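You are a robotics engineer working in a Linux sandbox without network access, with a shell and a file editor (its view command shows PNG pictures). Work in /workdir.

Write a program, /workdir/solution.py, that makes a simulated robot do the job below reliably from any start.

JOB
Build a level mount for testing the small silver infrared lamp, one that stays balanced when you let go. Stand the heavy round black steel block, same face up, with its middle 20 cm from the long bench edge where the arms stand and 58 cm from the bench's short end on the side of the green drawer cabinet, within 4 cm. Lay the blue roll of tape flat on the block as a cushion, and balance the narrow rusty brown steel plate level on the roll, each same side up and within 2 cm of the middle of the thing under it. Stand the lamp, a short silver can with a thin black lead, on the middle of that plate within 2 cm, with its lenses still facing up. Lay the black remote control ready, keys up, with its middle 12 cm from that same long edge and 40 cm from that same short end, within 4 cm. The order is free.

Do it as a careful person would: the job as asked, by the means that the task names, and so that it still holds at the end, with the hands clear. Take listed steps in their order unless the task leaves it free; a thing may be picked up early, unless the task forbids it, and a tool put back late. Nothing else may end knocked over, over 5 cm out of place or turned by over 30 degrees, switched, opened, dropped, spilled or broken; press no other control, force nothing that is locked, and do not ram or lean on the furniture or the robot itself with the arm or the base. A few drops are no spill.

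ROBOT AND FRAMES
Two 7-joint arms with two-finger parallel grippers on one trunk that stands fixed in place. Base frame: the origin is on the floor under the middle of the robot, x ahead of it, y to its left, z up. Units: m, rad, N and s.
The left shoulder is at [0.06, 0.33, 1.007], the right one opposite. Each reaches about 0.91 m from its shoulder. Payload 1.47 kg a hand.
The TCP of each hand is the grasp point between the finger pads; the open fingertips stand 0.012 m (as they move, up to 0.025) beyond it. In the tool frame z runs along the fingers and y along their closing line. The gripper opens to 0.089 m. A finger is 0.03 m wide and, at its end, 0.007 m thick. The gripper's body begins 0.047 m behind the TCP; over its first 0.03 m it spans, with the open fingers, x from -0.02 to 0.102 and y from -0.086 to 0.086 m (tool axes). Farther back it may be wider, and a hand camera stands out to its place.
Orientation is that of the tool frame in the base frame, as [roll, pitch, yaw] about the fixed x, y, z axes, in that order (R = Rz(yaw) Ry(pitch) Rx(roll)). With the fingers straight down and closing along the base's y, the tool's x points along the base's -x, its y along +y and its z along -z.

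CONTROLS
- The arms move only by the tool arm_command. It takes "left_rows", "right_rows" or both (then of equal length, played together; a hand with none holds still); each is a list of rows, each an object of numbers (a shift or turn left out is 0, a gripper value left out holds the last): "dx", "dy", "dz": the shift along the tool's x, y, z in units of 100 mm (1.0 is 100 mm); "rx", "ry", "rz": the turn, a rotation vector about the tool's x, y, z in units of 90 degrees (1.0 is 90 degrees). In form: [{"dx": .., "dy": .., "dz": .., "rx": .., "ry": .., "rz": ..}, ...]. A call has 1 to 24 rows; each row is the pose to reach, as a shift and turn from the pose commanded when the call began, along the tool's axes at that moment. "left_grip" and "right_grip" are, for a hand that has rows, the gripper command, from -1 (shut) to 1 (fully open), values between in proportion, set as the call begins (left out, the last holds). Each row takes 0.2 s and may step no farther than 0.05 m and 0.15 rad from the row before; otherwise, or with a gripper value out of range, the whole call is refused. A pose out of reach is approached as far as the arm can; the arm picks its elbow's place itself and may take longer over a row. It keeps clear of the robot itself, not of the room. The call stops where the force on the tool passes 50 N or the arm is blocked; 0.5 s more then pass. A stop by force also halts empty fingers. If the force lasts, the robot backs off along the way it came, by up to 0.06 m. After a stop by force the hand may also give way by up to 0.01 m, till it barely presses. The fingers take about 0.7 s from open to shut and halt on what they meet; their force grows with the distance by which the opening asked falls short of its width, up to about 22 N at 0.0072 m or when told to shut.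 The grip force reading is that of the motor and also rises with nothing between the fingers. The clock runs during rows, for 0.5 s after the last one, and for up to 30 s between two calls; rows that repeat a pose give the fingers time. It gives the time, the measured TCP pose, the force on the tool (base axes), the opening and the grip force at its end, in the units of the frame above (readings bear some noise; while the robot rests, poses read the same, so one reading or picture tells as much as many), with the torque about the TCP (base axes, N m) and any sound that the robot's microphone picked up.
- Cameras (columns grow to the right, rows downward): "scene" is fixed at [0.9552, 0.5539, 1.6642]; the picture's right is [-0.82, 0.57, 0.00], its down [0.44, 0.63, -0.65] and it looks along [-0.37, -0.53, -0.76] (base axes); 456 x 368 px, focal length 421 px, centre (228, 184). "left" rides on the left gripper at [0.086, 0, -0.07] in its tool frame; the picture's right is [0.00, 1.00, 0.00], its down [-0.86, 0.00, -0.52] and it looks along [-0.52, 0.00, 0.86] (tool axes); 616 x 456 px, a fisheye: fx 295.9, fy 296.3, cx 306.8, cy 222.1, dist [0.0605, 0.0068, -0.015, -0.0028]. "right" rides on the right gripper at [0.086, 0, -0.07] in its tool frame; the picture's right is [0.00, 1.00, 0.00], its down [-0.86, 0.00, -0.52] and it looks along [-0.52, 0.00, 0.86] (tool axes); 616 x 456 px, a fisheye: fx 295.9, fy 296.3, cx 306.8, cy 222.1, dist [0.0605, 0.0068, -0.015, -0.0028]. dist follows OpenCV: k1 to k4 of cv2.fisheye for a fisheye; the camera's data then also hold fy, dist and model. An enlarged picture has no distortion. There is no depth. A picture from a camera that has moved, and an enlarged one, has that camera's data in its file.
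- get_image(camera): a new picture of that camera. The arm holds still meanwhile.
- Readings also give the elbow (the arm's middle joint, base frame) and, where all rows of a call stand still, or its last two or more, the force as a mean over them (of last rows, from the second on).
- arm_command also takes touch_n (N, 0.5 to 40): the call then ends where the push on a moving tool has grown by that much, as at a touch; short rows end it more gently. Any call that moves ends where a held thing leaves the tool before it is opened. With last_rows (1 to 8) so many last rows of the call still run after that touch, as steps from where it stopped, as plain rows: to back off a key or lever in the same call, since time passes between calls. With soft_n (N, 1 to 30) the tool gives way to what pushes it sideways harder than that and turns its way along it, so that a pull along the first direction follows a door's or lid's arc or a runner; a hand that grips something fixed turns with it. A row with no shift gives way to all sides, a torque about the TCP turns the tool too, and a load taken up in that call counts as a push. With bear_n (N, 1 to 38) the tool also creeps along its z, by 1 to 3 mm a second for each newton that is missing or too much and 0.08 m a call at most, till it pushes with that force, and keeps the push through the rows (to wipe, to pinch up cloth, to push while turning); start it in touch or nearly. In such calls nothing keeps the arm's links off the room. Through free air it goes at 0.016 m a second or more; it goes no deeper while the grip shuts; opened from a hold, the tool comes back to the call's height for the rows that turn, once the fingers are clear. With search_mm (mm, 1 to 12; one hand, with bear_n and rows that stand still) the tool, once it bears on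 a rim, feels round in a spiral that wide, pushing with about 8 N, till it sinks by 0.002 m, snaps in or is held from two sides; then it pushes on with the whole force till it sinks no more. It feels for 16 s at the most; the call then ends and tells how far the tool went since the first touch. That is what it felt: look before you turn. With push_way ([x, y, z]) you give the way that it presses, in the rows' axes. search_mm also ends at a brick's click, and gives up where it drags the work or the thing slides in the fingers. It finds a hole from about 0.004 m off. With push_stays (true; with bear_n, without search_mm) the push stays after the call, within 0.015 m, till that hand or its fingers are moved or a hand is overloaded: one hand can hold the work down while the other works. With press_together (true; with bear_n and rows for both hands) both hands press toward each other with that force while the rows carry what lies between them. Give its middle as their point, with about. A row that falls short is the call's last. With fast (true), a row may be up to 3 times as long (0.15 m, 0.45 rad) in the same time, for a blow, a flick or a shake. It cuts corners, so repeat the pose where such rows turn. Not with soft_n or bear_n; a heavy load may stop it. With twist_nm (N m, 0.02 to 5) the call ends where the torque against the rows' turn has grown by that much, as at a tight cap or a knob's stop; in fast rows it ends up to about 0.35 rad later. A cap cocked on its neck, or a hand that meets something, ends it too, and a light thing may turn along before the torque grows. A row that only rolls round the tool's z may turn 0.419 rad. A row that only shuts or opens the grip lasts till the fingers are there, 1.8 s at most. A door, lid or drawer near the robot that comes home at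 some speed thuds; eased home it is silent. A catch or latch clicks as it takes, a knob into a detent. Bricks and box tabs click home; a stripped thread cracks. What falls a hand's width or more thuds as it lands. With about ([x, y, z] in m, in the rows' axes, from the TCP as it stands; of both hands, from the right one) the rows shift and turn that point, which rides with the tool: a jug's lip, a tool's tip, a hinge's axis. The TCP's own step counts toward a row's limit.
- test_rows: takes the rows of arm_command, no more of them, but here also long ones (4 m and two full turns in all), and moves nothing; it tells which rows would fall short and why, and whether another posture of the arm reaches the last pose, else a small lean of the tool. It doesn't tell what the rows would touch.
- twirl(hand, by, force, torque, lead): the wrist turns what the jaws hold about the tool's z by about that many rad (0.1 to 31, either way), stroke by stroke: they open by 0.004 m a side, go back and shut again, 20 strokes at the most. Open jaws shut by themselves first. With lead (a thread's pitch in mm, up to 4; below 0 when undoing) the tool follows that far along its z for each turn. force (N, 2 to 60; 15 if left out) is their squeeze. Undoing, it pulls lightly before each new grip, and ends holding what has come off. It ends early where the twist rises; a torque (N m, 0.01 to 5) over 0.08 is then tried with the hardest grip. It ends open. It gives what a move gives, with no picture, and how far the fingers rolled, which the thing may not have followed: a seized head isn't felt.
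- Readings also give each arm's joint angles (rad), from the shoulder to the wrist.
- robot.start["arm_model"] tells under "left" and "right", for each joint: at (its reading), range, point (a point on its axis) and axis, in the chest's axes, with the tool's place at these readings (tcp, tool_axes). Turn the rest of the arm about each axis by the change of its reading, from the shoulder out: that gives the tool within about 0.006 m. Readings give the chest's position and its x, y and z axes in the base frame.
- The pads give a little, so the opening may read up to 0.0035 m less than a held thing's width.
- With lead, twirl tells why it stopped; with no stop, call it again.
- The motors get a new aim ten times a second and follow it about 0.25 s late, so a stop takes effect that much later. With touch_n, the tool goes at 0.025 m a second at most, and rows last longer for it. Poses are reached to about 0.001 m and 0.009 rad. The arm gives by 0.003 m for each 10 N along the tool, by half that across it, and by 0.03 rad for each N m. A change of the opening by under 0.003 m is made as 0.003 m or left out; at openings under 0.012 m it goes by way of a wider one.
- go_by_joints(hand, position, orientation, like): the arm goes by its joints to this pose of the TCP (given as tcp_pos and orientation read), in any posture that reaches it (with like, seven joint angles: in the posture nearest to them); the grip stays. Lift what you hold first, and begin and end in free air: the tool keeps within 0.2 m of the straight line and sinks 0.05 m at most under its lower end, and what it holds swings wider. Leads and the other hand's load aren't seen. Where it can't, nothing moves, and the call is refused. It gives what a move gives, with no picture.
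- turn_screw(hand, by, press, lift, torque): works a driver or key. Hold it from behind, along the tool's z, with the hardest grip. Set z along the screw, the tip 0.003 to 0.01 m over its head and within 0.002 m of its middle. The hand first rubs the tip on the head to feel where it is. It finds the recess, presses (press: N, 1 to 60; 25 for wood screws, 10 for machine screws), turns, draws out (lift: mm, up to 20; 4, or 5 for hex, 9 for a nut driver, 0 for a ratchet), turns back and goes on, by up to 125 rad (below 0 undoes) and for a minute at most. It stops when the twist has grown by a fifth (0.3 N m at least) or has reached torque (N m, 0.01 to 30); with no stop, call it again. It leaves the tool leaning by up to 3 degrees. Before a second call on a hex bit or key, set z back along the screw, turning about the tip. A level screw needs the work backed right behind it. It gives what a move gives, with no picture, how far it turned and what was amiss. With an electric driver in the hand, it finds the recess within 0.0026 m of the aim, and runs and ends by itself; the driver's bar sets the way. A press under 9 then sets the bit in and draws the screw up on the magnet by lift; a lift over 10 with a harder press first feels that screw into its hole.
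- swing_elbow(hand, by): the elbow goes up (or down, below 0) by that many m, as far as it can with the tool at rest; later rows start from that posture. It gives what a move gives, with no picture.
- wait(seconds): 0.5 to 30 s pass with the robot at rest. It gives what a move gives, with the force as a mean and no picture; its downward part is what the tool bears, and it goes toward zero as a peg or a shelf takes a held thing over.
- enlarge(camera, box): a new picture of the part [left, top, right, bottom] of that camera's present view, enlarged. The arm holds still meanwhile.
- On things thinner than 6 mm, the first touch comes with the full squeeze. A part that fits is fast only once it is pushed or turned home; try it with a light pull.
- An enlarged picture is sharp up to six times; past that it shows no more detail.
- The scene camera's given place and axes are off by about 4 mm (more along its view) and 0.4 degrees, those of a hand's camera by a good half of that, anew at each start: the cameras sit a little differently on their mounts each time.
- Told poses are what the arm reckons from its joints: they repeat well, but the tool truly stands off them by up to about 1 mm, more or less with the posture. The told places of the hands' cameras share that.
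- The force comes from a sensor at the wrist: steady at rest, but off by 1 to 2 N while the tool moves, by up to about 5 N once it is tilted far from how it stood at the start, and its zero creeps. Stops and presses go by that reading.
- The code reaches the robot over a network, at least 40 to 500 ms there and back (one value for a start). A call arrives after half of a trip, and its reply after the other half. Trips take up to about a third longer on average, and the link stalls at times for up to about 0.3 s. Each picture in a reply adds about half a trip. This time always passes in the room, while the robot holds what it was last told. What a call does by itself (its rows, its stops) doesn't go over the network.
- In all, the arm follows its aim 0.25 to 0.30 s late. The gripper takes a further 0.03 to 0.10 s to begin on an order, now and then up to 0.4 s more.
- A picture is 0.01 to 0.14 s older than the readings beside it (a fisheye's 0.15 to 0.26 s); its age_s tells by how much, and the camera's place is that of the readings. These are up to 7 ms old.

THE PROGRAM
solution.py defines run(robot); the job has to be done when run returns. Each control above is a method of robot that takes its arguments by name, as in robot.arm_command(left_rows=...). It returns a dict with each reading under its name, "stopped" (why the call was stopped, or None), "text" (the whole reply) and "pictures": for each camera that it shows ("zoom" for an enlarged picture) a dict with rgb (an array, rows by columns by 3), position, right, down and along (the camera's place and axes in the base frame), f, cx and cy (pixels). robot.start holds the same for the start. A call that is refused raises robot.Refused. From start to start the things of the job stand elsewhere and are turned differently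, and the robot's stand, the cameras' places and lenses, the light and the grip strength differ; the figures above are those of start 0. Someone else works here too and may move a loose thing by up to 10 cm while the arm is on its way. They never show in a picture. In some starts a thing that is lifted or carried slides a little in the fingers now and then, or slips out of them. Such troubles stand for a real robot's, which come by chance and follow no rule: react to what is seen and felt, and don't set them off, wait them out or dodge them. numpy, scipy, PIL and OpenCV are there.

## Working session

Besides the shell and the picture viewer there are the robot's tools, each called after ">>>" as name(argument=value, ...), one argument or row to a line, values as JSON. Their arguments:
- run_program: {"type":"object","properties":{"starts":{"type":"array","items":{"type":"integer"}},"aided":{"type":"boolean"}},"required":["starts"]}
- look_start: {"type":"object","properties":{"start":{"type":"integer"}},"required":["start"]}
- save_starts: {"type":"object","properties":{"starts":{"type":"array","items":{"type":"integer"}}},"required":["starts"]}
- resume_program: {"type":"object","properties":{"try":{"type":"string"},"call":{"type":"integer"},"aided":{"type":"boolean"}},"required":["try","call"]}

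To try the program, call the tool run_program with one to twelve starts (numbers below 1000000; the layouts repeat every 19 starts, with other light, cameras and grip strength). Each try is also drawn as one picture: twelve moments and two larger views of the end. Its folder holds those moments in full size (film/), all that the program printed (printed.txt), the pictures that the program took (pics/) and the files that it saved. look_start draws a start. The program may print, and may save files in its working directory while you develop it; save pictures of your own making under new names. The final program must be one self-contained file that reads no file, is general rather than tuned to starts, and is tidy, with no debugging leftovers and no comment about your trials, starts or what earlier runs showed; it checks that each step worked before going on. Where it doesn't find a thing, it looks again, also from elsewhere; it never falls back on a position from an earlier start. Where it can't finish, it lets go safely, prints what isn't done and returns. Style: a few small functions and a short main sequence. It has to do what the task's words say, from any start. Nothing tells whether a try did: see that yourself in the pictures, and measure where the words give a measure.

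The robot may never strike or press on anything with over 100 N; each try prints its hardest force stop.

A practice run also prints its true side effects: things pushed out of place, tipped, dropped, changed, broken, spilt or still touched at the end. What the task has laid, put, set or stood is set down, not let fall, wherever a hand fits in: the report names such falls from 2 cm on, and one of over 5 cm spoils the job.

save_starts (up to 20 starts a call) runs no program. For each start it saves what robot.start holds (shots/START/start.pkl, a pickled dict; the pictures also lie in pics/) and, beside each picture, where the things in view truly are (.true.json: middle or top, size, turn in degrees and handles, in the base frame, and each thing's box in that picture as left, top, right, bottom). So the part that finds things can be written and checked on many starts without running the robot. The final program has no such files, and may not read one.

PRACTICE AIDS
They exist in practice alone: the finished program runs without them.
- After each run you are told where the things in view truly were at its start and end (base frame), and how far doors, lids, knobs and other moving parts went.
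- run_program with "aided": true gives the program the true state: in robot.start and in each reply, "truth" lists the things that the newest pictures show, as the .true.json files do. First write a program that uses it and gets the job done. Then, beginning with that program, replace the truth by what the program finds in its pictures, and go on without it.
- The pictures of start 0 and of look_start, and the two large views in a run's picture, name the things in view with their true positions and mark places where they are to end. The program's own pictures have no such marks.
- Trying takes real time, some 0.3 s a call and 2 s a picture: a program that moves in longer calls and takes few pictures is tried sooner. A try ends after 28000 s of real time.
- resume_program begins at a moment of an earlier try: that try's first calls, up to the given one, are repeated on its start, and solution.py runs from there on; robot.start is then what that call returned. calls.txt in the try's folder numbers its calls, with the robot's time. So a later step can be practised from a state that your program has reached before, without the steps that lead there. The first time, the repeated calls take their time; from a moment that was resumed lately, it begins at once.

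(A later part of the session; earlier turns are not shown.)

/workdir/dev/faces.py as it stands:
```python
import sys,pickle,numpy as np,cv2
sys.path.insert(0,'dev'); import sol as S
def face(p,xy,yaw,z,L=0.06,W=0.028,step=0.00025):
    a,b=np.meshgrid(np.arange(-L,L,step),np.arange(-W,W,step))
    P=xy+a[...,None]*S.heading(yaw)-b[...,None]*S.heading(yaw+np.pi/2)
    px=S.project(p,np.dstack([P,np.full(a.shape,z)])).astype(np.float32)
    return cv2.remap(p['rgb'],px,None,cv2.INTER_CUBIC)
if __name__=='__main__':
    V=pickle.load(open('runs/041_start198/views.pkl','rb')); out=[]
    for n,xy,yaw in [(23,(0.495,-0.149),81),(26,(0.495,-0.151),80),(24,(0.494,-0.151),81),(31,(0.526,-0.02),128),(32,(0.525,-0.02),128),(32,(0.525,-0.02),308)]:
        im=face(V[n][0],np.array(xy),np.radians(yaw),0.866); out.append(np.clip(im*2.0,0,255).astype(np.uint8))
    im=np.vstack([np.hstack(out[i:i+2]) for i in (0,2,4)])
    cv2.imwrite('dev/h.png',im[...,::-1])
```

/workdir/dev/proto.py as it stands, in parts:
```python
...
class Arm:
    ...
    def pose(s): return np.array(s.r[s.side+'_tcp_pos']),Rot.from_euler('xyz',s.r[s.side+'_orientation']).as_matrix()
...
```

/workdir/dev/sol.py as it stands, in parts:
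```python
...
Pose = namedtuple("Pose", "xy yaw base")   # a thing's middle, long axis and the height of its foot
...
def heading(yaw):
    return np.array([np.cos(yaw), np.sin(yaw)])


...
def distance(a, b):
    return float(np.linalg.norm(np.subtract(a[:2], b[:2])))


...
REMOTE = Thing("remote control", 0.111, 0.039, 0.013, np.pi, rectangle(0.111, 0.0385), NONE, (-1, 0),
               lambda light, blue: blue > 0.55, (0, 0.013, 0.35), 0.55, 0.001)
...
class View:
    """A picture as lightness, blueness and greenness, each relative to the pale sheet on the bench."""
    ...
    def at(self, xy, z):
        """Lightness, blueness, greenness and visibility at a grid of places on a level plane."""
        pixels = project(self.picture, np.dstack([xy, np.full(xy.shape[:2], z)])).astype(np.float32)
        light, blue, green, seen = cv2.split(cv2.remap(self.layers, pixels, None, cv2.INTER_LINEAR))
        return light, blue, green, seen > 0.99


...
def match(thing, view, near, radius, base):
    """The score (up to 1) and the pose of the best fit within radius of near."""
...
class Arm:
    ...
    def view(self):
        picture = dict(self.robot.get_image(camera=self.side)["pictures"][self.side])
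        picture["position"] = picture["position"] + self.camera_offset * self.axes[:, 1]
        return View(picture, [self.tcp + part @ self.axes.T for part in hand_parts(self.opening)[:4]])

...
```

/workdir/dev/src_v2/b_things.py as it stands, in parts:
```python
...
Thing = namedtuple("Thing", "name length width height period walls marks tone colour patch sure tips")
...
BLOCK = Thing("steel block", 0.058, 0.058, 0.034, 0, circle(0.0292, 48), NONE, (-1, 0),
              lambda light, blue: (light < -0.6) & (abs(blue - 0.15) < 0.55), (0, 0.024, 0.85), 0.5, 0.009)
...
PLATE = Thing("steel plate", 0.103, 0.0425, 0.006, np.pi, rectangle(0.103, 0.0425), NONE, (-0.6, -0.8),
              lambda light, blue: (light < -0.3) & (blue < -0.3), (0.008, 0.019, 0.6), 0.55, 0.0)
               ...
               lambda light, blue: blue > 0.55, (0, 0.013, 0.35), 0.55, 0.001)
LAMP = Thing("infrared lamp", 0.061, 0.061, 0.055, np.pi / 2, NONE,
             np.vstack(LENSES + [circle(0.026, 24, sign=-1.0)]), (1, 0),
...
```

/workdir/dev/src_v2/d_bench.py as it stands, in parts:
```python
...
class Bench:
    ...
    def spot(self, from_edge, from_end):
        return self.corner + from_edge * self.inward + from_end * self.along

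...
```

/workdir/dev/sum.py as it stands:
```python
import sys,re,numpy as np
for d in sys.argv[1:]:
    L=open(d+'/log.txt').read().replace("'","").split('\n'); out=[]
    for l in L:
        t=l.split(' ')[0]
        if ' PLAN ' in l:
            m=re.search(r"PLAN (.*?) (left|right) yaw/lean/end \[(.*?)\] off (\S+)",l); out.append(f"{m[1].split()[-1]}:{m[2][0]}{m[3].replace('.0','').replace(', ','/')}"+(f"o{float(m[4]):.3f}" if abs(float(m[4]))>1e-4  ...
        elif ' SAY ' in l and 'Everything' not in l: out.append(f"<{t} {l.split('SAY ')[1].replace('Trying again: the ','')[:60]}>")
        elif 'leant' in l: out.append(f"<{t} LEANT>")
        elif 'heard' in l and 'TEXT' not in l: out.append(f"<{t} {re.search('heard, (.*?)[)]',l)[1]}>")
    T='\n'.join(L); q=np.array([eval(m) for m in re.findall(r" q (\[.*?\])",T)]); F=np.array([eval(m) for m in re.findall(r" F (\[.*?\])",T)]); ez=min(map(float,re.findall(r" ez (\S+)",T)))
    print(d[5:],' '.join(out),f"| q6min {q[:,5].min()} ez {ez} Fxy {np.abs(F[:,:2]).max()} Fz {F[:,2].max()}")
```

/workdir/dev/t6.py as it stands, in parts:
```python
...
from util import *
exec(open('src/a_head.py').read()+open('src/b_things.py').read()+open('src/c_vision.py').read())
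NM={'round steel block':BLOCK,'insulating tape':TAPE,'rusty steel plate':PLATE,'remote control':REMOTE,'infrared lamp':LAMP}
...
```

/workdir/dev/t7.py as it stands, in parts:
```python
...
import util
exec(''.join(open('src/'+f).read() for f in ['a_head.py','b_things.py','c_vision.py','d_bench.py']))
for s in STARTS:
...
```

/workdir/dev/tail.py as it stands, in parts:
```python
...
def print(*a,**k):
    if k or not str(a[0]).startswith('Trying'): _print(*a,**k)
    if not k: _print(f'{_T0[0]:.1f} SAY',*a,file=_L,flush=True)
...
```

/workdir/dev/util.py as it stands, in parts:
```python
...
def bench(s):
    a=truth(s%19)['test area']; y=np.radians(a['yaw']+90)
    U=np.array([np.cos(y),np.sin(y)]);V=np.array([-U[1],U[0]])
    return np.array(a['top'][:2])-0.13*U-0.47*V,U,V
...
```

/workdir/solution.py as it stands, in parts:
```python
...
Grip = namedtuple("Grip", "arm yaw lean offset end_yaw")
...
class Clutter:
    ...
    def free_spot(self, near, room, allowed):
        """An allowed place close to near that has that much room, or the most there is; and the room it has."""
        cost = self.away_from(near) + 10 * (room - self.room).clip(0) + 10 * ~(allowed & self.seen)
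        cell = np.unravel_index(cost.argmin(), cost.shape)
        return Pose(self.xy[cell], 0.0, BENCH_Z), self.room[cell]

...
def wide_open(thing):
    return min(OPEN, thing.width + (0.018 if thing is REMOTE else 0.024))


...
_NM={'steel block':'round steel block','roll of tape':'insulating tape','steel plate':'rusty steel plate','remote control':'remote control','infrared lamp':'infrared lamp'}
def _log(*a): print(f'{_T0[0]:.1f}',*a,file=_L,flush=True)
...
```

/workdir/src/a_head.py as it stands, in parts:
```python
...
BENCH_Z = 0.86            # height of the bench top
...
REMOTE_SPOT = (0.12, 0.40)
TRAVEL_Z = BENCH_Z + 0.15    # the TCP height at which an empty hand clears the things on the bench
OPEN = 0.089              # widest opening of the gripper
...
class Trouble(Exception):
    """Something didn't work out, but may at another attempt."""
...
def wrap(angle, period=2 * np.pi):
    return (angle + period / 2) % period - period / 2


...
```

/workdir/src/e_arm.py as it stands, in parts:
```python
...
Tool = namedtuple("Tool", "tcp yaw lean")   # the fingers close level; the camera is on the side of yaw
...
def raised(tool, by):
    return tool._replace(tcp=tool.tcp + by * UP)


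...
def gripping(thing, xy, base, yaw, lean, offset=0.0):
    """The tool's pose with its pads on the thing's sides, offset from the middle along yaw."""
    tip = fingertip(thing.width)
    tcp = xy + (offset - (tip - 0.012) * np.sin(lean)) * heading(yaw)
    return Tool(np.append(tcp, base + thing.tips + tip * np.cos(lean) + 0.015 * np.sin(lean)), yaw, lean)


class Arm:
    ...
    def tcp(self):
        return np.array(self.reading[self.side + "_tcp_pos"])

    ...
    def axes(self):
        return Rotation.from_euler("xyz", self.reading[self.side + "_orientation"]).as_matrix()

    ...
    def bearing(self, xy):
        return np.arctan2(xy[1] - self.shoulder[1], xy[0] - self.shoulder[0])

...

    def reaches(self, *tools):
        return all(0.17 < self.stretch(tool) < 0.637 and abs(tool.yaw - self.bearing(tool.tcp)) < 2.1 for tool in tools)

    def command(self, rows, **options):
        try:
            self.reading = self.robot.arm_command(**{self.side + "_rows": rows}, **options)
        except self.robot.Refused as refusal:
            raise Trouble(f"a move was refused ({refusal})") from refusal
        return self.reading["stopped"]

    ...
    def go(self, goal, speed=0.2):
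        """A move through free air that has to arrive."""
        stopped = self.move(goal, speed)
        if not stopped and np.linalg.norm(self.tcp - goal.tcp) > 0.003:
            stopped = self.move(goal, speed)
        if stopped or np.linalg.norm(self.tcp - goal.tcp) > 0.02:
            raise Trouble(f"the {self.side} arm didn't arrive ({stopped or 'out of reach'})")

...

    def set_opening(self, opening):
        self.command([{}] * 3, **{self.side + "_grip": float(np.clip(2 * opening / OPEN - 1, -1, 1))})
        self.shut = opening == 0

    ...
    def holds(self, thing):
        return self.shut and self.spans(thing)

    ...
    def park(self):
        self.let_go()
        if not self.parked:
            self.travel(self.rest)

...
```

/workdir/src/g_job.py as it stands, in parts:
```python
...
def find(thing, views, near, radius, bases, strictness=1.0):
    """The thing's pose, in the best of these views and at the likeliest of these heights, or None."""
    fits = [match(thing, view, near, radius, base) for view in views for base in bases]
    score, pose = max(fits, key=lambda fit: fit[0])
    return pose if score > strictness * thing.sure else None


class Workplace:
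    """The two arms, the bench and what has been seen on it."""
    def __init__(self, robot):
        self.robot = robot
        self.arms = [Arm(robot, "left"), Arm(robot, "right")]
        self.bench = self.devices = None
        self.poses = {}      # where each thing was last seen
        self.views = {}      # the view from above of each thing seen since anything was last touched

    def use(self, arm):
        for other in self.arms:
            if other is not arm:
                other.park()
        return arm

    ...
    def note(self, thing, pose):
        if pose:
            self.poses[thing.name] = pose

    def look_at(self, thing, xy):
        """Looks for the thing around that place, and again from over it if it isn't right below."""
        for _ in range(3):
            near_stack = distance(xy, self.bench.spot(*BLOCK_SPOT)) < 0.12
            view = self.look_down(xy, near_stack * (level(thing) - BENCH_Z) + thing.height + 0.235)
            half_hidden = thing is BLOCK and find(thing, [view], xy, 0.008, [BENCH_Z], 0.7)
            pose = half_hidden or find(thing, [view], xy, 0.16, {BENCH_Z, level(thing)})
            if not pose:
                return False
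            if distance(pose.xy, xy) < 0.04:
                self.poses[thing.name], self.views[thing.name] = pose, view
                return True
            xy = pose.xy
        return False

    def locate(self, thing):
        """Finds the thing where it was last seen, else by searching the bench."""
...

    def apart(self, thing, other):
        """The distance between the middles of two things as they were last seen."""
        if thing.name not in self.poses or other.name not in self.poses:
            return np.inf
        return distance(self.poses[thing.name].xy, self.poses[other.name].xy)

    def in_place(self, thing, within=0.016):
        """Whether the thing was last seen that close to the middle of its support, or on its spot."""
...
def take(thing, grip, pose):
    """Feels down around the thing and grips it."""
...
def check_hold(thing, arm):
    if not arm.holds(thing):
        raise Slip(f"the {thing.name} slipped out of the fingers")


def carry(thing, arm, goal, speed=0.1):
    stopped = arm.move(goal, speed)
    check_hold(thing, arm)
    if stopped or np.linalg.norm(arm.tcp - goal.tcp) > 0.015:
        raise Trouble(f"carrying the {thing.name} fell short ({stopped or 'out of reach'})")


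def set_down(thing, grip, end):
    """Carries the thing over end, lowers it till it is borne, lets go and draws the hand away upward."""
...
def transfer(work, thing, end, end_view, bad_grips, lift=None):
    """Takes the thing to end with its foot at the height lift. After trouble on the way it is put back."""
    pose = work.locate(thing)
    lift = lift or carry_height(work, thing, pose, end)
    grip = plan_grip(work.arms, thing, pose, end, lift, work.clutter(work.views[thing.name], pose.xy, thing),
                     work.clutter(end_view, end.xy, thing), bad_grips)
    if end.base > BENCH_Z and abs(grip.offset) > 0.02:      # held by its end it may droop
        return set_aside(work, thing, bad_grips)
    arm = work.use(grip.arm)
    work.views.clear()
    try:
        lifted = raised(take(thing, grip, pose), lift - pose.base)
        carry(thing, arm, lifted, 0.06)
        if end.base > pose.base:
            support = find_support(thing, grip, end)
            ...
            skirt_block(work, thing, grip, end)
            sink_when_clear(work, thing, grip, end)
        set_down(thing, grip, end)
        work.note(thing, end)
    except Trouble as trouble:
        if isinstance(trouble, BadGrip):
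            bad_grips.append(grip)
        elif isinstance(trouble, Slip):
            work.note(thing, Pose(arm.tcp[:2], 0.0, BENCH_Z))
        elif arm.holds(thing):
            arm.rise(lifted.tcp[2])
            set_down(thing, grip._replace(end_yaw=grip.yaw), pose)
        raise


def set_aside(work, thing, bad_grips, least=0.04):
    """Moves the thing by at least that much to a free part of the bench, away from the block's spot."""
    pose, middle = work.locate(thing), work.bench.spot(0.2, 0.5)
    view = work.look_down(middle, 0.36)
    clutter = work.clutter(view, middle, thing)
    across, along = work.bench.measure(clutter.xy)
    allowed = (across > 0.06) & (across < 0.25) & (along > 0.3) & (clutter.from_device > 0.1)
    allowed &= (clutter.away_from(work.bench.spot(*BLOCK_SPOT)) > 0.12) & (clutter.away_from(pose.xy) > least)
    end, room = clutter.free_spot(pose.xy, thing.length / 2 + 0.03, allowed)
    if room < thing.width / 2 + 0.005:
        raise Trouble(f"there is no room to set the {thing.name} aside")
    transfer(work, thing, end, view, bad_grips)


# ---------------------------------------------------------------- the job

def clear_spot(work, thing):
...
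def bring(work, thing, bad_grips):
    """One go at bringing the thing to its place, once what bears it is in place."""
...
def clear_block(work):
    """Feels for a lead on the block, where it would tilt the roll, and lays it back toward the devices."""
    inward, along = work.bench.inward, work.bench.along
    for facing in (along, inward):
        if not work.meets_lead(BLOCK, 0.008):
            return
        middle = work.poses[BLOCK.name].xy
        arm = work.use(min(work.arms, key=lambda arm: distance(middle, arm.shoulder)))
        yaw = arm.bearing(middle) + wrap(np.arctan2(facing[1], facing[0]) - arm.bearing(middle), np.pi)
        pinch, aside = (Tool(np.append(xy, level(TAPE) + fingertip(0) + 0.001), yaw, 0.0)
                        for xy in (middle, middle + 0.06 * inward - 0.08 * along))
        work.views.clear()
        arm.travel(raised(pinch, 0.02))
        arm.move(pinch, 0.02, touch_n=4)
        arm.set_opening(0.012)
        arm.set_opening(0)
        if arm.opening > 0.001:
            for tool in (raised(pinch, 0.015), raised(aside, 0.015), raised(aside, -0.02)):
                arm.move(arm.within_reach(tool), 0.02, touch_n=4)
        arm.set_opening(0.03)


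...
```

```bash
cd /workdir && cat > dev/t16.py <<'E'
import sys,json,glob,numpy as np,cv2
sys.path.insert(0,'dev'); import sol as S
from faces import face
BACK=S.REMOTE._replace(colour=lambda light,blue: light<-0.6, patch=(0,0.017,0.9))
def load(f):
    j=json.load(open(f[:-4]+'.json')); p={k:(np.array(v) if isinstance(v,list) else v) for k,v in j.items()}
    p['rgb']=cv2.imread(f)[...,::-1].copy(); return p
fs=sorted(glob.glob('runs/038_start198/pics/*t.png'),key=lambda f:int(f.split('/')[-1].split('_')[0]))
print(json.load(open(fs[5][:-4]+'.json')).keys()); out=[]
for f in fs[30:52]:
    p=load(f); v=S.View(p); near=np.array([0.55,-0.05])
    r=[S.match(t,v,near,0.3,0.86) for t in (S.REMOTE,BACK)]
    print(f.split('/')[-1],[(round(s,2),q and q.xy.round(3).tolist(),q and round(np.degrees(q.yaw))) for s,q in r])
    if r[1][0]>0.6 and len(out)<6: out.append(np.clip(2.0*face(p,r[1][1].xy,r[1][1].yaw,0.873,0.07,0.035,0.0003),0,255).astype(np.uint8))
cv2.imwrite('dev/h.png',np.vstack([np.hstack(out[:3]),np.hstack(out[3:6])])[...,::-1])
E
python3 dev/t16.py
```

```text
dict_keys(['position', 'right', 'down', 'along', 'f', 'cx', 'cy', 'fy', 'dist', 'model', 'age_s'])
162_left.png [(0.28, [0.572, 0.008], 66), (0.76, [0.622, 0.212], 8)]
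164_left.png [(0.34, [0.608, 0.024], 143), (0.83, [0.62, 0.211], 8)]
166_left.png [(0.28, [0.398, 0.2], 150), (0.57, [0.36, 0.027], 85)]
168_left.png [(0.26, [0.394, -0.178], 114), (0.63, [0.687, -0.264], 0)]
171_left.png [(0.61, [0.604, 0.016], 138), (0.78, [0.618, 0.208], 8)]
174_left.png [(0.31, [0.767, 0.103], 134), (0.54, [0.62, 0.214], 6)]
178_right.png [(0.34, [0.572, 0.018], 140), (0.77, [0.621, 0.21], 9)]
181_right.png [(0.28, [0.772, 0.114], 154), (0.74, [0.624, 0.207], 8)]
184_left.png [(0.3, [0.608, 0.021], 132), (0.74, [0.62, 0.213], 7)]
186_left.png [(0.3, [0.385, 0.142], 4), (0.77, [0.62, 0.212], 9)]
188_left.png [(0.34, [0.61, 0.025], 148), (0.82, [0.621, 0.209], 8)]
191_left.png [(0.25, [0.394, -0.176], 114), (0.62, [0.687, -0.265], 0)]
193_left.png [(0.61, [0.604, 0.016], 138), (0.77, [0.618, 0.208], 8)]
196_left.png [(0.34, [0.768, 0.102], 136), (0.54, [0.621, 0.212], 9)]
202_right.png [(0.33, [0.571, 0.018], 140), (0.75, [0.619, 0.21], 9)]
204_right.png [(0.35, [0.567, 0.025], 119), (0.75, [0.624, 0.208], 8)]
207_left.png [(0.28, [0.608, 0.023], 134), (0.75, [0.62, 0.211], 9)]
211_left.png [(0.28, [0.572, 0.009], 64), (0.76, [0.62, 0.212], 7)]
213_left.png [(0.34, [0.609, 0.025], 144), (0.79, [0.62, 0.21], 8)]
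215_left.png [(0.26, [0.394, -0.143], 119), (0.61, [0.686, -0.264], -1)]
217_left.png [(0.6, [0.604, 0.016], 138), (0.76, [0.618, 0.209], 8)]
220_left.png [(0.33, [0.767, 0.103], 134), (0.54, [0.622, 0.214], 9)]
```

View /workdir/dev/h.png

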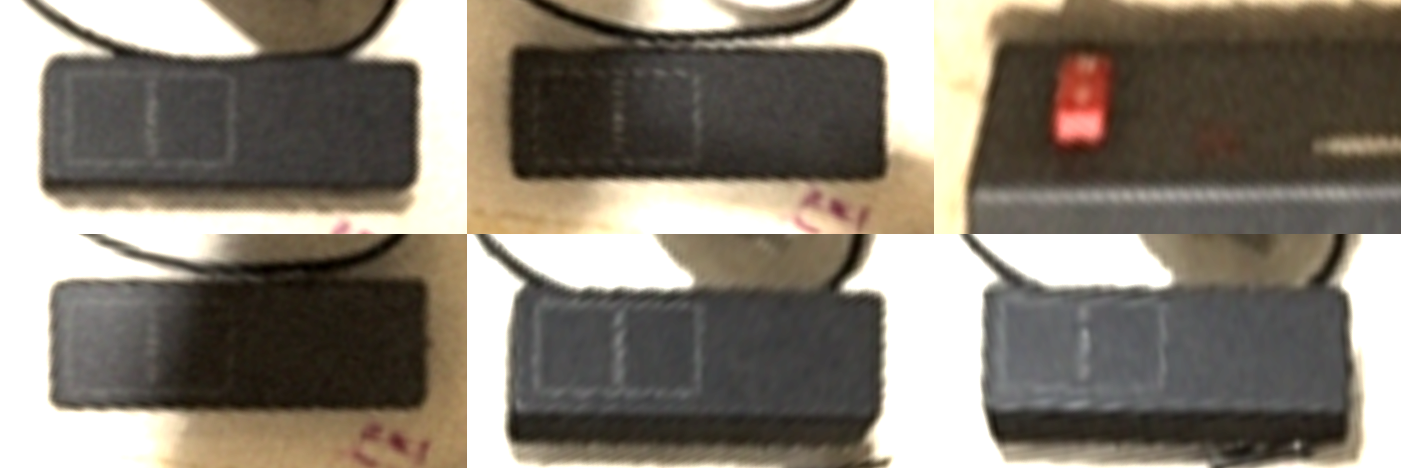

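```bash
cd /workdir && nproc && cat > dev/t17.py <<'E'
import sys,pickle,glob,os,numpy as np,cv2
from multiprocessing import Pool
sys.path.insert(0,'dev'); import sol as S
cv2.setNumThreads(1)
BACK=S.REMOTE._replace(colour=lambda light,blue: (light<-0.6)&(abs(blue-0.15)<0.55), patch=(0,0.016,0.9))
def job(f):
    V=pickle.load(open(f,'rb')); out=[]
    for n in range(5,len(V),3):
        p=V[n][0]; v=S.View(p,V[n][1]); near=p['position'][:2]
        s,q=S.match(BACK,v,near,0.2,0.86)
        if s>0.5:
            s2,_=S.match(S.REMOTE,v,q.xy,0.01,0.86)
            if s2<0.5: out.append((round(s,2),f[5:-10],n,q.xy.round(3).tolist(),round(p['position'][2],2),round(S.distance(q.xy,near),2)))
    return out
if __name__=='__main__':
    fs=[f for f in sorted(glob.glob('runs/*/views.pkl')) if int(f[5:8])>=19][:45]
    r=sum(Pool(4).map(job,fs),[]); r.sort(reverse=True); print(len(fs),len(r))
    for x in r[:25]: print(x)
E
time timeout 570 python3 dev/t17.py
```

```text
2
45 50
(0.73, '033_start80', 35, [0.624, 0.063], np.float64(1.11), 0.02)
(0.71, '021_start42', 35, [0.625, 0.055], np.float64(1.11), 0.04)
(0.69, '019_start23', 29, [0.622, 0.06], np.float64(1.11), 0.03)
(0.67, '027_start23', 23, [0.623, 0.054], np.float64(1.11), 0.03)
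(0.64, '023_start23', 29, [0.621, 0.06], np.float64(1.03), 0.02)
(0.64, '021_start27', 29, [0.672, 0.214], np.float64(1.02), 0.08)
(0.63, '034_start1', 47, [0.723, -0.069], np.float64(1.15), 0.17)
(0.63, '019_start23', 32, [0.618, 0.121], np.float64(0.98), 0.09)
(0.62, '034_start7', 20, [0.754, -0.254], np.float64(0.99), 0.11)
(0.62, '023_start38', 29, [0.727, 0.309], np.float64(1.02), 0.08)
(0.61, '021_start30', 23, [0.375, -0.043], np.float64(1.01), 0.11)
(0.6, '019_start34', 32, [0.353, 0.652], np.float64(1.11), 0.03)
(0.59, '026_start33', 8, [0.741, -0.256], np.float64(1.12), 0.18)
(0.59, '025_start33', 8, [0.741, -0.257], np.float64(1.12), 0.18)
(0.59, '021_start22', 35, [0.72, 0.315], np.float64(0.96), 0.03)
(0.58, '034_start13', 41, [0.718, 0.211], np.float64(1.01), 0.04)
(0.58, '030_start33', 8, [0.741, -0.257], np.float64(1.12), 0.18)
(0.58, '019_start25', 8, [0.76, -0.258], np.float64(1.11), 0.2)
(0.57, '034_start1', 41, [0.655, -0.427], np.float64(0.96), 0.11)
(0.57, '021_start42', 47, [0.578, -0.185], np.float64(0.98), 0.03)
(0.57, '021_start33', 17, [0.742, -0.259], np.float64(1.12), 0.19)
(0.56, '023_start32', 35, [0.727, 0.215], np.float64(0.95), 0.03)
(0.56, '021_start27', 8, [0.716, -0.257], np.float64(1.11), 0.18)
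(0.56, '019_start19', 44, [0.784, 0.312], np.float64(1.11), 0.04)
(0.55, '033_start99', 38, [0.534, -0.174], np.float64(1.21), 0.18)
real	1m28.967s
user	2m45.498s
sys	0m7.891s
```

```bash
cd /workdir && cat > dev/t18.py <<'E'
import sys,pickle,numpy as np,cv2
sys.path.insert(0,'dev'); import sol as S
from faces import face
from t17 import BACK
out=[]
for run,n,xy in [('033_start80',35,(0.624,0.063)),('021_start42',35,(0.625,0.055)),('021_start27',29,(0.672,0.214)),('034_start1',47,(0.723,-0.069)),('019_start23',32,(0.618,0.121)),('019_start34',32,(0.353,0.652))]:
    V=pickle.load(open(f'runs/{run}/views.pkl','rb')); p=V[n][0]; s,q=S.match(BACK,S.View(p,V[n][1]),np.array(xy),0.01,0.86)
    out.append(np.clip(1.6*face(p,q.xy,q.yaw,0.873,0.08,0.05,0.0004),0,255).astype(np.uint8))
cv2.imwrite('dev/h.png',np.vstack([np.hstack(out[:3]),np.hstack(out[3:6])])[...,::-1])
E
python3 dev/t18.py
```

```text
(no output)
```

View /workdir/dev/h.png

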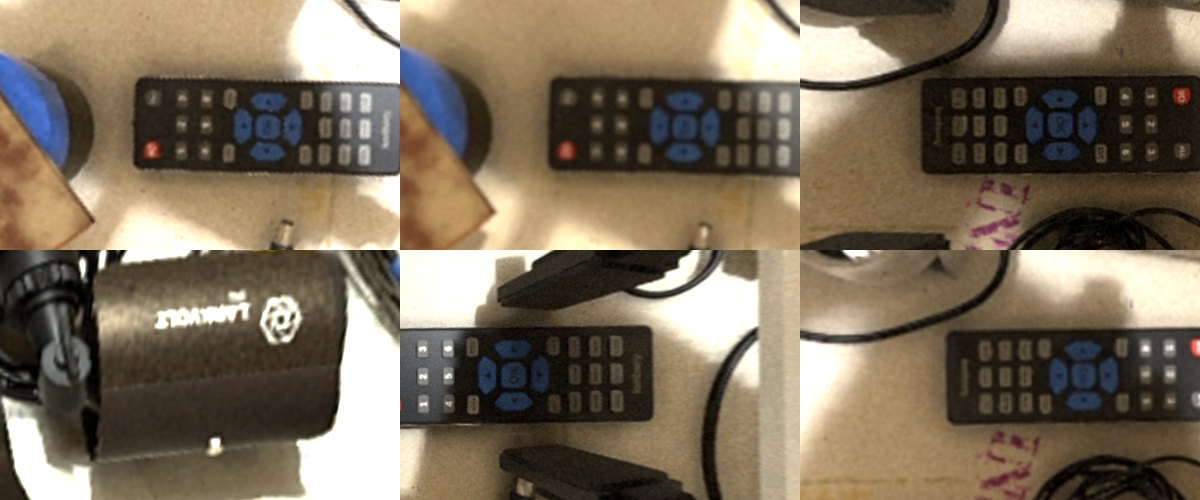

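```bash
cd /workdir && cat > dev/t19.py <<'E'
import sys,pickle,re,glob,os,json,numpy as np,cv2
sys.path.insert(0,'dev'); import sol as S
from sol import heading
from t17 import BACK
OPT=[(w,s) for w in ((0,1),(1,1),(0.3,1)) for s in (1,1.5,2.2)]
def face(thing,view,pose):
    a,b=np.meshgrid(np.linspace(-0.42,0.42,44)*thing.length,np.linspace(-0.36,0.36,16)*thing.width)
    xy=pose.xy+a[...,None]*heading(pose.yaw)+b[...,None]*heading(pose.yaw+np.pi/2)
    L=view.at(xy,pose.base+thing.height); out=[]
    for w,s in OPT:
        p=cv2.GaussianBlur(w[0]*L[1]+w[1]*L[2],(0,0),s)[np.hypot(a,b)>0.011]; p=p-p.mean(); out.append(p/np.linalg.norm(p))
    return out
res={}
def add(k,f,ref): res.setdefault(k,[]).append([max(a@b,a@b[::-1]) for a,b in zip(f,ref)])
rref=[]
for d in sorted(glob.glob('runs/*/views.pkl')):
    d=os.path.dirname(d)
    if int(d[5:8])<16: continue
    log=open(d+'/log.txt').read(); V=None
    for th in (S.PLATE,S.REMOTE):
        ms={}
        for m in re.finditer(r"match (\d+) "+th.name+r" r 0.16 base (\S+) score (\S+) \(\[(.*?)\], (-?\d+)\)(.*)",log):
            n=int(m[1]); t=re.search(r"'tilt', (\d+)",m[6])
            if float(m[3])>0.55 and (n not in ms or float(m[3])>ms[n][0]): ms[n]=(float(m[3]),float(m[2]),np.array(eval(m[4])),np.radians(int(m[5])),int(t[1]) if t else -1)
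        if len(ms)<2: continue
        V=V or pickle.load(open(d+'/views.pkl','rb')); ref=None
        for n,(sc,base,xy,yaw,tilt) in ms.items():
            f=face(th,S.View(V[n][0],V[n][1]),S.Pose(xy,yaw,base))
            if ref is None:
                ref=f
                if th is S.REMOTE: rref.append(f)
            else: add((th.name,tilt>90),f,ref)
def load(f):
    j=json.load(open(f[:-4]+'.json')); p={k:(np.array(v) if isinstance(v,list) else v) for k,v in j.items()}
    p['rgb']=cv2.imread(f)[...,::-1].copy(); return p
for f in ['162_left','164_left','171_left','178_right','188_left','213_left']:
    v=S.View(load(f'runs/038_start198/pics/{f}.png')); s,q=S.match(BACK,v,np.array([0.62,0.211]),0.02,0.86)
    for r in rref[::4]: add(('remote',True),face(S.REMOTE,v,q),r)
print(OPT)
for k,r in res.items(): r=np.array(r); print(k,len(r),(r.max(0) if k[1] else r.min(0)).round(2))
E
python3 dev/t19.py
```

```text
[((0, 1), 1), ((0, 1), 1.5), ((0, 1), 2.2), ((1, 1), 1), ((1, 1), 1.5), ((1, 1), 2.2), ((0.3, 1), 1), ((0.3, 1), 1.5), ((0.3, 1), 2.2)]
('steel plate', False) 119 [0.87 0.87 0.87 0.76 0.75 0.74 0.82 0.82 0.81]
('remote control', False) 111 [0.57 0.55 0.59 0.64 0.63 0.6  0.63 0.64 0.62]
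('steel plate', True) 9 [0.56 0.62 0.69 0.55 0.61 0.68 0.55 0.61 0.69]
('remote', True) 60 [0.7  0.77 0.84 0.74 0.79 0.85 0.73 0.79 0.85]
```

```bash
cd /workdir && rm -rf dev/src_v3 && cp -r src dev/src_v3 && python3 - <<'E'
import re
def sub(f,a,b):
    s=open('src/'+f).read(); assert s.count(a)==1,(f,a,s.count(a)); open('src/'+f,'w').write(s.replace(a,b))
sub('a_head.py',"TRAVEL_Z = BENCH_Z + 0.15 ","TURNING_SPOT = (0.15, 0.45)   # over which a thing that has fallen upside down is turned over\nTRAVEL_Z = BENCH_Z + 0.15 ")
sub('b_things.py',"LAMP = Thing(","REMOTE_BACK = REMOTE._replace(colour=BLOCK.colour, patch=(0, 0.016, 0.9), sure=0.68)\nLAMP = Thing(")
s=open('src/c_vision.py').read().rstrip('\n')+'''


def rust_stains(view, pose):
    """The pattern on the plate around its hole, scaled so that the product of two is their correlation."""
    x, y = np.meshgrid(np.linspace(-0.043, 0.043, 44), np.linspace(-0.015, 0.015, 16))
    xy = pose.xy + np.dstack([x, y]) @ [heading(pose.yaw), heading(pose.yaw + np.pi / 2)]
    stains = cv2.GaussianBlur(view.at(xy, pose.base + PLATE.height)[2], (0, 0), 1.0)[np.hypot(x, y) > 0.011]
    return (stains - stains.mean()) / np.linalg.norm(stains - stains.mean())


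'''
open('src/c_vision.py','w').write(s)
sub('e_arm.py','''    def reaches(self, *tools):''','''    def handiest(self, yaw, xy):
        """Of that yaw and its opposite, the one that faces away from the shoulder."""
        return self.bearing(xy) + wrap(yaw - self.bearing(xy), np.pi)

    def reaches(self, *tools):''')
sub('e_arm.py','''    def set_opening(self, opening):''','''    def roll(self, side):
        """Rolls the level hand till its camera is above (1) or below (-1), the way that the wrist has room."""
        x, y, _ = side * self.axes[2]
        wrist = self.reading[self.side + "_joint angles"][6]
        turn = (wrist - wrap(wrist - np.arctan2(y, x))) / (np.pi / 2)
        self.command([{"rz": float(share * turn)} for share in np.arange(1, 21) / 20])

    def set_opening(self, opening):''')
g='g_job.py'
sub(g,'''    return pose if score > strictness * thing.sure else None
''','''    if score > strictness * thing.sure:
        return pose
    return find(REMOTE_BACK, views, near, radius, bases, strictness) if thing is REMOTE else None
''')
sub(g,'''        self.bench = self.devices = None
''','''        self.bench = self.devices = self.stains = None
        self.dropped = False
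''')
sub(g,'''                self.poses[thing.name], self.views[thing.name] = pose, view
''','''                self.poses[thing.name], self.views[thing.name] = pose, view
                if thing is PLATE and self.stains is None:
                    self.stains = rust_stains(view, pose)
''')
sub(g,'''    def apart(self, thing, other):''','''    def upside_down(self, thing):
        """Whether, after a drop, the remote shows no keys or the plate other stains than at first."""
        pose, view = self.locate(thing), self.views[thing.name]
        if self.dropped and thing is PLATE:
            stains = rust_stains(view, pose)
            return max(stains @ self.stains, stains[::-1] @ self.stains) < 0.72
        return self.dropped and thing is REMOTE and not match(REMOTE, view, pose.xy, 0.01, pose.base)[1]

    def apart(self, thing, other):''')
sub(g,'''            work.note(thing, Pose(arm.tcp[:2], 0.0, BENCH_Z))
''','''            work.note(thing, Pose(arm.tcp[:2], 0.0, BENCH_Z))
            work.dropped = True
''')
sub(g,'''def set_aside(work, thing, bad_grips, least=0.04):
    """Moves the thing by at least that much to a free part of the bench, away from the block's spot."""''',
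'''def set_aside(work, thing, bad_grips, least=0.04, near=None):
    """Moves the thing by at least that much to a free part of the bench, away from the block's spot."""''')
sub(g,'''clutter.free_spot(pose.xy, thing.length / 2 + 0.03, allowed)''','''clutter.free_spot(pose.xy if near is None else near, thing.length / 2 + 0.03, allowed)''')
sub(g,'''# ---------------------------------------------------------------- the job
''','''def hand_over(thing, giver, taker):
    """The taker grips the thing, and only then the giver lets go."""
    taker.set_opening(0)
    if not taker.holds(thing):
        taker.set_opening(wide_open(thing))
        raise Trouble(f"the {taker.side} hand missed the {thing.name}")
    giver.set_opening(wide_open(thing))


def roll_over(thing, arm, helper, middle):
    """The helper takes the near end of the thing that the arm holds out, rolls it over and hands it back."""
    held, facing = arm.tool, helper.bearing(middle)
    at_end, clear = (Tool(middle - np.append(back * heading(facing), 0), facing, np.pi / 2) for back in (0.035, 0.11))
    helper.set_opening(wide_open(thing))
    helper.go(clear)
    try:
        helper.go(at_end, 0.04)
        hand_over(thing, arm, helper)
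        arm.go(raised(held, 0.05))
        helper.roll(-1)
        check_hold(thing, helper)
        arm.go(raised(held, -0.002), 0.04)
        hand_over(thing, helper, arm)
    finally:
        helper.command([{"dz": -0.15 * step} for step in range(1, 6)])
        helper.roll(1)
        helper.park()


def turn_over(work, thing, bad_grips):
    """Lays a long thing on a free place and, if it is still seen to be upside down, turns it with both hands."""
    place, height = work.bench.spot(*TURNING_SPOT), 0.17
    set_aside(work, thing, bad_grips, near=place)
    if work.upside_down(thing):
        pose = work.poses[thing.name]
        arm, helper = sorted(work.arms, key=lambda arm: distance(place, arm.shoulder))
        yaw = arm.handiest(pose.yaw, pose.xy)
        grip = Grip(work.use(arm), yaw, 0.0, 0.012, yaw)
        work.views.clear()
        carry(thing, arm, raised(take(thing, grip, pose), height))
        carry(thing, arm, gripping(thing, place, BENCH_Z + height, helper.bearing(place), 0.0, grip.offset))
        roll_over(thing, arm, helper, np.append(place, BENCH_Z + height + thing.height / 2))
        set_down(thing, grip, pose)


# ---------------------------------------------------------------- the job
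''')
sub(g,'''            work.locate(thing)
            if work.in_place(thing, 0.009 if attempt < 4 else 0.016) and not fell:
                return
            bring(work, thing, bad_grips)
            fell = False''','''            if work.upside_down(thing):
                turn_over(work, thing, bad_grips)
            elif fell or not work.in_place(thing, 0.009 if attempt < 4 else 0.016):
                bring(work, thing, bad_grips)
            else:
                return
            fell = False''')
sub(g,'''        yaw = arm.bearing(middle) + wrap(np.arctan2(facing[1], facing[0]) - arm.bearing(middle), np.pi)
''','''        yaw = arm.handiest(np.arctan2(facing[1], facing[0]), middle)
''')
E
head -3 src/d_bench.py; cat > dev/flip.py <<'E'

# ---- practice only: turn the thing over once on purpose, so that the program has to notice it and turn it back
_ud=Workplace.upside_down; _force={n:2 for n in FLIP}
def _upside(s,th):
    s.dropped=True; r=_ud(s,th); _log('UPSIDE',th.name,r,_TR.get(_NM[th.name],{}).get('tilt'))
    if _force.get(th.name): _force[th.name]-=1; return True
    return r
Workplace.upside_down=_upside
E
./build.sh dev; { echo "FLIP=['steel plate','remote control']"; cat dev/flip.py; } >> solution.py; awk 'length>120' src/*.py
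```

```text
def camera_offset(picture, tcp, axes):
    """How far to the side of its given place a hand camera sits, from the symmetry of the open fingers."""
    y, z = np.meshgrid(np.arange(-0.1, 0.1001, 0.0005), np.arange(-0.03, 0.012, 0.001))
1101 solution.py
```

>>> run_program(
  starts=[9],
  aided=true,
)

```text
start 9: the program ran to its end; ended at 771 s after 419 calls; force stops 0; side effects: none; picture: runs/042_start9/film.png
truly, at the start (base frame, m): round steel block middle [0.804, -0.055, 0.881], turned 78.0 degrees; test area top [0.51, -0.08, 0.86], turned -90.0 degrees; insulating tape middle [0.67, -0.165, 0.869], turned -18.0 degrees; rusty steel plate middle [0.584, -0.22, 0.863], turned -90.0 degrees; infrared lamp middle [0.618, 0.277, 0.895], turned -90.0 degrees; remote control middle [0.697, 0.212, 0.866], turned -90.0 degrees; extension jack middle [0.436, 0.143, 0.866], turned 173.0 degrees; camera stand middle [0.448, 0.244, 0.893], turned to -0.0 degrees (shut 0.0, open 70.0); extension plug middle [0.481, 0.115, 0.865], turned -14.0 degrees; pink power jack middle [0.386, 0.251, 0.866], turned -169.0 degrees; black power lead middle [0.414, 0.256, 0.869]; coupler's grey jack middle [0.513, -0.35, 0.867], turned 90.0 degrees; wing nut middle [0.475, 0.239, 0.873], turned to -0.0 degrees (shut 0.0, open 90.0); black video lead middle [0.414, 0.262, 0.868]; camera B2 video jack middle [0.387, 0.265, 0.867], turned 180.0 degrees; marker pen middle [0.428, -0.41, 0.869], turned -87.0 degrees
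truly, at the end (base frame, m): round steel block middle [0.576, 0.03, 0.877], turned 78.0 degrees; test area top [0.51, -0.08, 0.86], turned -90.0 degrees; insulating tape middle [0.578, 0.03, 0.903], turned -37.0 degrees; rusty steel plate middle [0.577, 0.029, 0.916], turned -132.0 degrees; infrared lamp middle [0.574, 0.026, 0.953], turned -91.0 degrees; remote control middle [0.497, -0.151, 0.866], turned -130.0 degrees; white terminal plug middle [0.466, 0.544, 0.889], turned 123.0 degrees; marker pen middle [0.428, -0.41, 0.869], turned -87.0 degrees; big hank's outer power plug middle [0.47, 0.527, 0.887], turned 91.0 degrees; camera B1 video jack middle [0.44, 0.466, 0.867], turned 67.0 degrees; red power jack middle [0.447, 0.478, 0.867], turned 142.0 degrees; camera stand middle [0.467, 0.369, 0.891], turned to 4.6 degrees (shut 0.0, open 70.0); wing nut middle [0.496, 0.362, 0.91], turned to 0.0 degrees (shut 0.0, open 90.0); big hank's outer white video plug middle [0.487, 0.544, 0.89], turned 75.0 degrees; thin white lead middle [0.506, 0.513, 0.892]; small hook middle [0.409, 0.626, 0.886], turned -90.0 degrees
truly, parts that move: camera stand turns from 0 (shut) to 70 (open) degrees: -0 at the start, -0 to 4.6 on the way, 4.6 at the end; wing nut turns from 0 (shut) to 90 (open) degrees: -0 at the start, -0 to -0 on the way, 0 at the end; recorder switch turns from -12 (shut) to 12 (open) degrees: -12 at the start, -12 to -12 on the way, -12 at the end; erase button slides from 0 (shut) to 2 (open) mm: -0 at the start, -0 to -0 on the way, -0 at the end; snapshot button slides from 0 (shut) to 2 (open) mm: -0 at the start, -0 to -0 on the way, -0 at the end; wing nut turns from 0 (shut) to 90 (open) degrees: -0 at the start, -0 to -0 on the way, -0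 at the end; wing nut turns from 0 (shut) to 90 (open) degrees: 0 at the start, 0 to 0 on the way, 0 at the end; lamp bracket turns from 0 (shut) to 80 (open) degrees: 0 at the start, -0.4 to 0 on the way, -0.4 at the end
Everything is in place.
tilts [0, 0, 0, 0, 0]
```

```bash
cd /workdir && python3 dev/sum.py runs/042*; grep UPSIDE runs/042_start9/log.txt | tr '\n' ';'; echo; awk '/UPSIDE steel plate/{c++} c==2' runs/042_start9/log.txt | cut -c1-190 | sed -n '9,50p'
```

```text
042_start9 tape:r60/0/40 block:r20/35/20 tape:r30/0/30 plate:r80/0/40 plate:r39/0/39 plate:r39/0/39 <381.8 steel plate is no longer where it was> plate:r39/0/39 control:l0/5/-30o-0.024 control:l-31/0/-31 control:l-31/0/-40 lamp:l-28/0/-28 | q6min -1.4 ez 0.97 Fxy 2.9 Fz 2.5
65.0 UPSIDE steel block False 0;101.6 UPSIDE steel block False 0;101.6 UPSIDE steel block False 0;103.5 UPSIDE roll of tape False 0;103.5 UPSIDE steel block False 0;131.8 UPSIDE roll of tape False 0;135.2 UPSIDE steel plate False 0;171.0 UPSIDE steel plate False 0;253.9 UPSIDE steel plate True 180;289.0 UPSIDE steel plate True 180;370.6 UPSIDE steel plate False 0;374.6 UPSIDE roll of tape False 0;390.5 UPSIDE steel plate False 0;394.5 UPSIDE roll of tape False 0;428.1 UPSIDE steel plate False 0;438.9 UPSIDE remote control False 0;483.6 UPSIDE remote control False 0;558.9 UPSIDE remote control True 180;600.0 UPSIDE remote control True 180;675.3 UPSIDE remote control False 0;716.9 UPSIDE remote control False 0;725.0 UPSIDE infrared lamp False 0;730.0 UPSIDE steel plate False 0;760.6 UPSIDE infrared lamp False 0;767.7 UPSIDE remote control False 0;
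181.0 match 29 steel plate r 0.04 base 0.86 score 0.82 ([0.527, -0.1], 40) ('err', [3.0, 1.0], 'z', 0.86, 'tilt', 0)
183.1    r 3 {'right_grip': -0.20224719101123578} [0.536, -0.0909, 0.884] F [0.3, 0.1, 0.0] w 0.0428 q [0.7, 0.3, -0.3, 1.9, 0.1, 0.9, -0.3] ez 1.27  
184.5    r 3 {'right_grip': -1.0} [0.536, -0.0909, 0.884] F [0.4, -0.3, 0.0] w 0.0428 q [0.7, 0.3, -0.3, 1.9, 0.1, 0.9, -0.3] ez 1.27  
187.1    r 9  [0.5364, -0.0924, 1.0536] F [-0.4, -0.1, -1.8] w 0.0428 q [0.7, 0.2, -0.2, 1.6, 0.0, 1.4, -0.3] ez 1.29  
190.8    r 15  [0.5357, -0.1077, 1.0527] F [-0.1, -0.1, -1.9] w 0.0428 q [0.7, 0.2, -0.3, 1.6, 0.1, 1.4, 1.1] ez 1.29  
193.1    l 3 {'left_grip': 0.4943820224719102} [0.3226, 0.4725, 1.1761] F [-0.4, -0.1, -0.5] w 0.066 q [-0.2, -0.7, -0.2, 2.1, -0.1, 1.6, 0.1] ez 1.26  
197.1    l 16  [0.4456, -0.0257, 1.0323] F [1.6, -0.5, -0.2] w 0.066 q [0.0, 0.4, 0.8, 2.7, 0.0, -1.4, -0.3] ez 1.27  
199.8    l 10  [0.5015, -0.0759, 1.0334] F [1.6, -0.5, -0.3] w 0.066 q [0.1, 0.5, 0.7, 2.4, 0.0, -1.2, -0.3] ez 1.24  
201.5    l 3 {'left_grip': -1.0} [0.5004, -0.0758, 1.0337] F [-0.2, -2.3, -0.3] w 0.0428 q [0.1, 0.5, 0.7, 2.4, 0.0, -1.2, -0.3] ez 1.24  
203.2    r 3 {'right_grip': 0.4943820224719102} [0.5357, -0.1078, 1.0534] F [0.0, 0.1, 0.1] w 0.066 q [0.7, 0.2, -0.3, 1.6, 0.1, 1.4, 1.1] ez 1.29  
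204.2    r 2  [0.5355, -0.1068, 1.1026] F [0.2, -0.1, -0.2] w 0.066 q [0.7, 0.2, -0.3, 1.4, 0.1, 1.5, 1.1] ez 1.29  
208.9    l 20  [0.5016, -0.076, 1.0334] F [1.6, -0.5, -0.4] w 0.0428 q [-0.3, 1.5, 1.6, 2.4, 0.1, -1.3, 1.6] ez 1.03  
211.0    r 7  [0.5357, -0.1081, 1.0509] F [0.5, -0.2, -0.4] w 0.066 q [0.7, 0.2, -0.3, 1.6, 0.0, 1.4, 1.1] ez 1.29  
212.7    r 3 {'right_grip': -1.0} [0.536, -0.1076, 1.051] F [1.6, 1.4, -0.4] w 0.0428 q [0.7, 0.2, -0.3, 1.6, 0.0, 1.4, 1.1] ez 1.29  
214.2    l 3 {'left_grip': 0.4943820224719102} [0.5014, -0.0762, 1.0332] F [1.7, -0.5, -0.2] w 0.0663 q [-0.3, 1.5, 1.6, 2.4, 0.1, -1.3, 1.6] ez 1.03  
215.9    l 5  [0.4463, -0.0255, 1.0336] F [1.9, -0.7, -0.4] w 0.0663 q [-0.5, 1.5, 1.6, 2.6, 0.1, -1.4, 1.6] ez 1.03  
220.6    l 20  [0.446, -0.0256, 1.0329] F [1.5, -0.6, -0.3] w 0.0663 q [-0.0, 0.4, 0.9, 2.7, 0.0, -1.4, -0.3] ez 1.26  
223.4    l 11  [0.5092, 0.3307, 1.2066] F [0.2, -0.8, -0.4] w 0.0663 q [0.7, -0.6, -0.5, 2.1, -0.4, 1.1, 0.3] ez 1.27  
226.5    l 1  [0.3236, 0.4739, 1.1765] F [-0.4, -0.2, -0.5] w 0.0663 q [-0.2, -0.7, -0.2, 2.1, -0.1, 1.6, 0.1] ez 1.26  
231.0    r 19  [0.5367, -0.0917, 1.0505] F [0.0, 0.0, -0.5] w 0.0428 q [0.7, 0.2, -0.3, 1.6, 0.1, 1.4, -0.3] ez 1.28  
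237.3    r 24 {'touch_n': 4} [0.5352, -0.0913, 0.9556] F [0.3, -0.1, -0.1] w 0.0428 q [0.7, 0.2, -0.3, 1.8, 0.1, 1.1, -0.3] ez 1.28  
240.7    r 14 {'touch_n': 4} [0.5362, -0.0916, 0.8996] F [0.0, -0.2, -0.1] w 0.0428 q [0.7, 0.3, -0.2, 1.9, 0.1, 1.0, -0.3] ez 1.27  
244.3    r 20 {'touch_n': 3} [0.5368, -0.0913, 0.8839] F [-0.3, -0.1, -0.3] w 0.0428 q [0.7, 0.3, -0.2, 1.9, 0.1, 0.9, -0.3] ez 1.27 stopped in row 14 (right hand): the force on the tool cha
244.3 TEXT ["right joints allow a turn about the tool's z of: [3.84, -2.793]", "stopped in row 14 (right hand): the force on the tool changed by as much as was asked; the commanded pose now 
245.9    r 3 {'right_grip': 0.4943820224719102} [0.5368, -0.0913, 0.8839] F [-0.2, -0.1, -0.1] w 0.066 q [0.7, 0.3, -0.2, 1.9, 0.1, 0.9, -0.3] ez 1.27  
248.2    r 4  [0.5364, -0.0904, 0.924] F [-0.1, -0.2, -0.2] w 0.066 q [0.7, 0.3, -0.2, 1.9, 0.1, 1.0, -0.3] ez 1.28  
249.7    r 4  [0.5355, -0.0906, 1.0092] F [0.6, -0.2, -0.7] w 0.066 q [0.7, 0.2, -0.2, 1.7, 0.0, 1.3, -0.3] ez 1.29  
251.2    r 3 {'right_grip': 1.0} [0.5355, -0.0906, 1.0096] F [0.2, -0.2, -0.5] w 0.0887 q [0.7, 0.2, -0.2, 1.7, 0.0, 1.3, -0.3] ez 1.29  
253.0    r 5  [0.4861, -0.1196, 1.01] F [0.2, 0.2, -0.4] w 0.0887 q [0.6, -0.3, -0.2, 2.4, -0.1, 0.6, 0.1] ez 1.3  
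253.9    r 1  [0.4868, -0.1191, 1.0001] F [0.2, 0.0, -0.3] w 0.0887 q [0.6, -0.3, -0.2, 2.4, -0.1, 0.6, 0.1] ez 1.3  
253.9 match 30 steel plate r 0.16 base 0.86 score 0.81 ([0.527, -0.099], 40) ('err', [2.0, 1.0], 'z', 0.86, 'tilt', 180)
253.9 match 30 steel plate r 0.16 base 0.913 score 0.38 ([0.521, -0.11], 41) ('err', [-4.0, -10.0], 'z', 0.86, 'tilt', 180)
```

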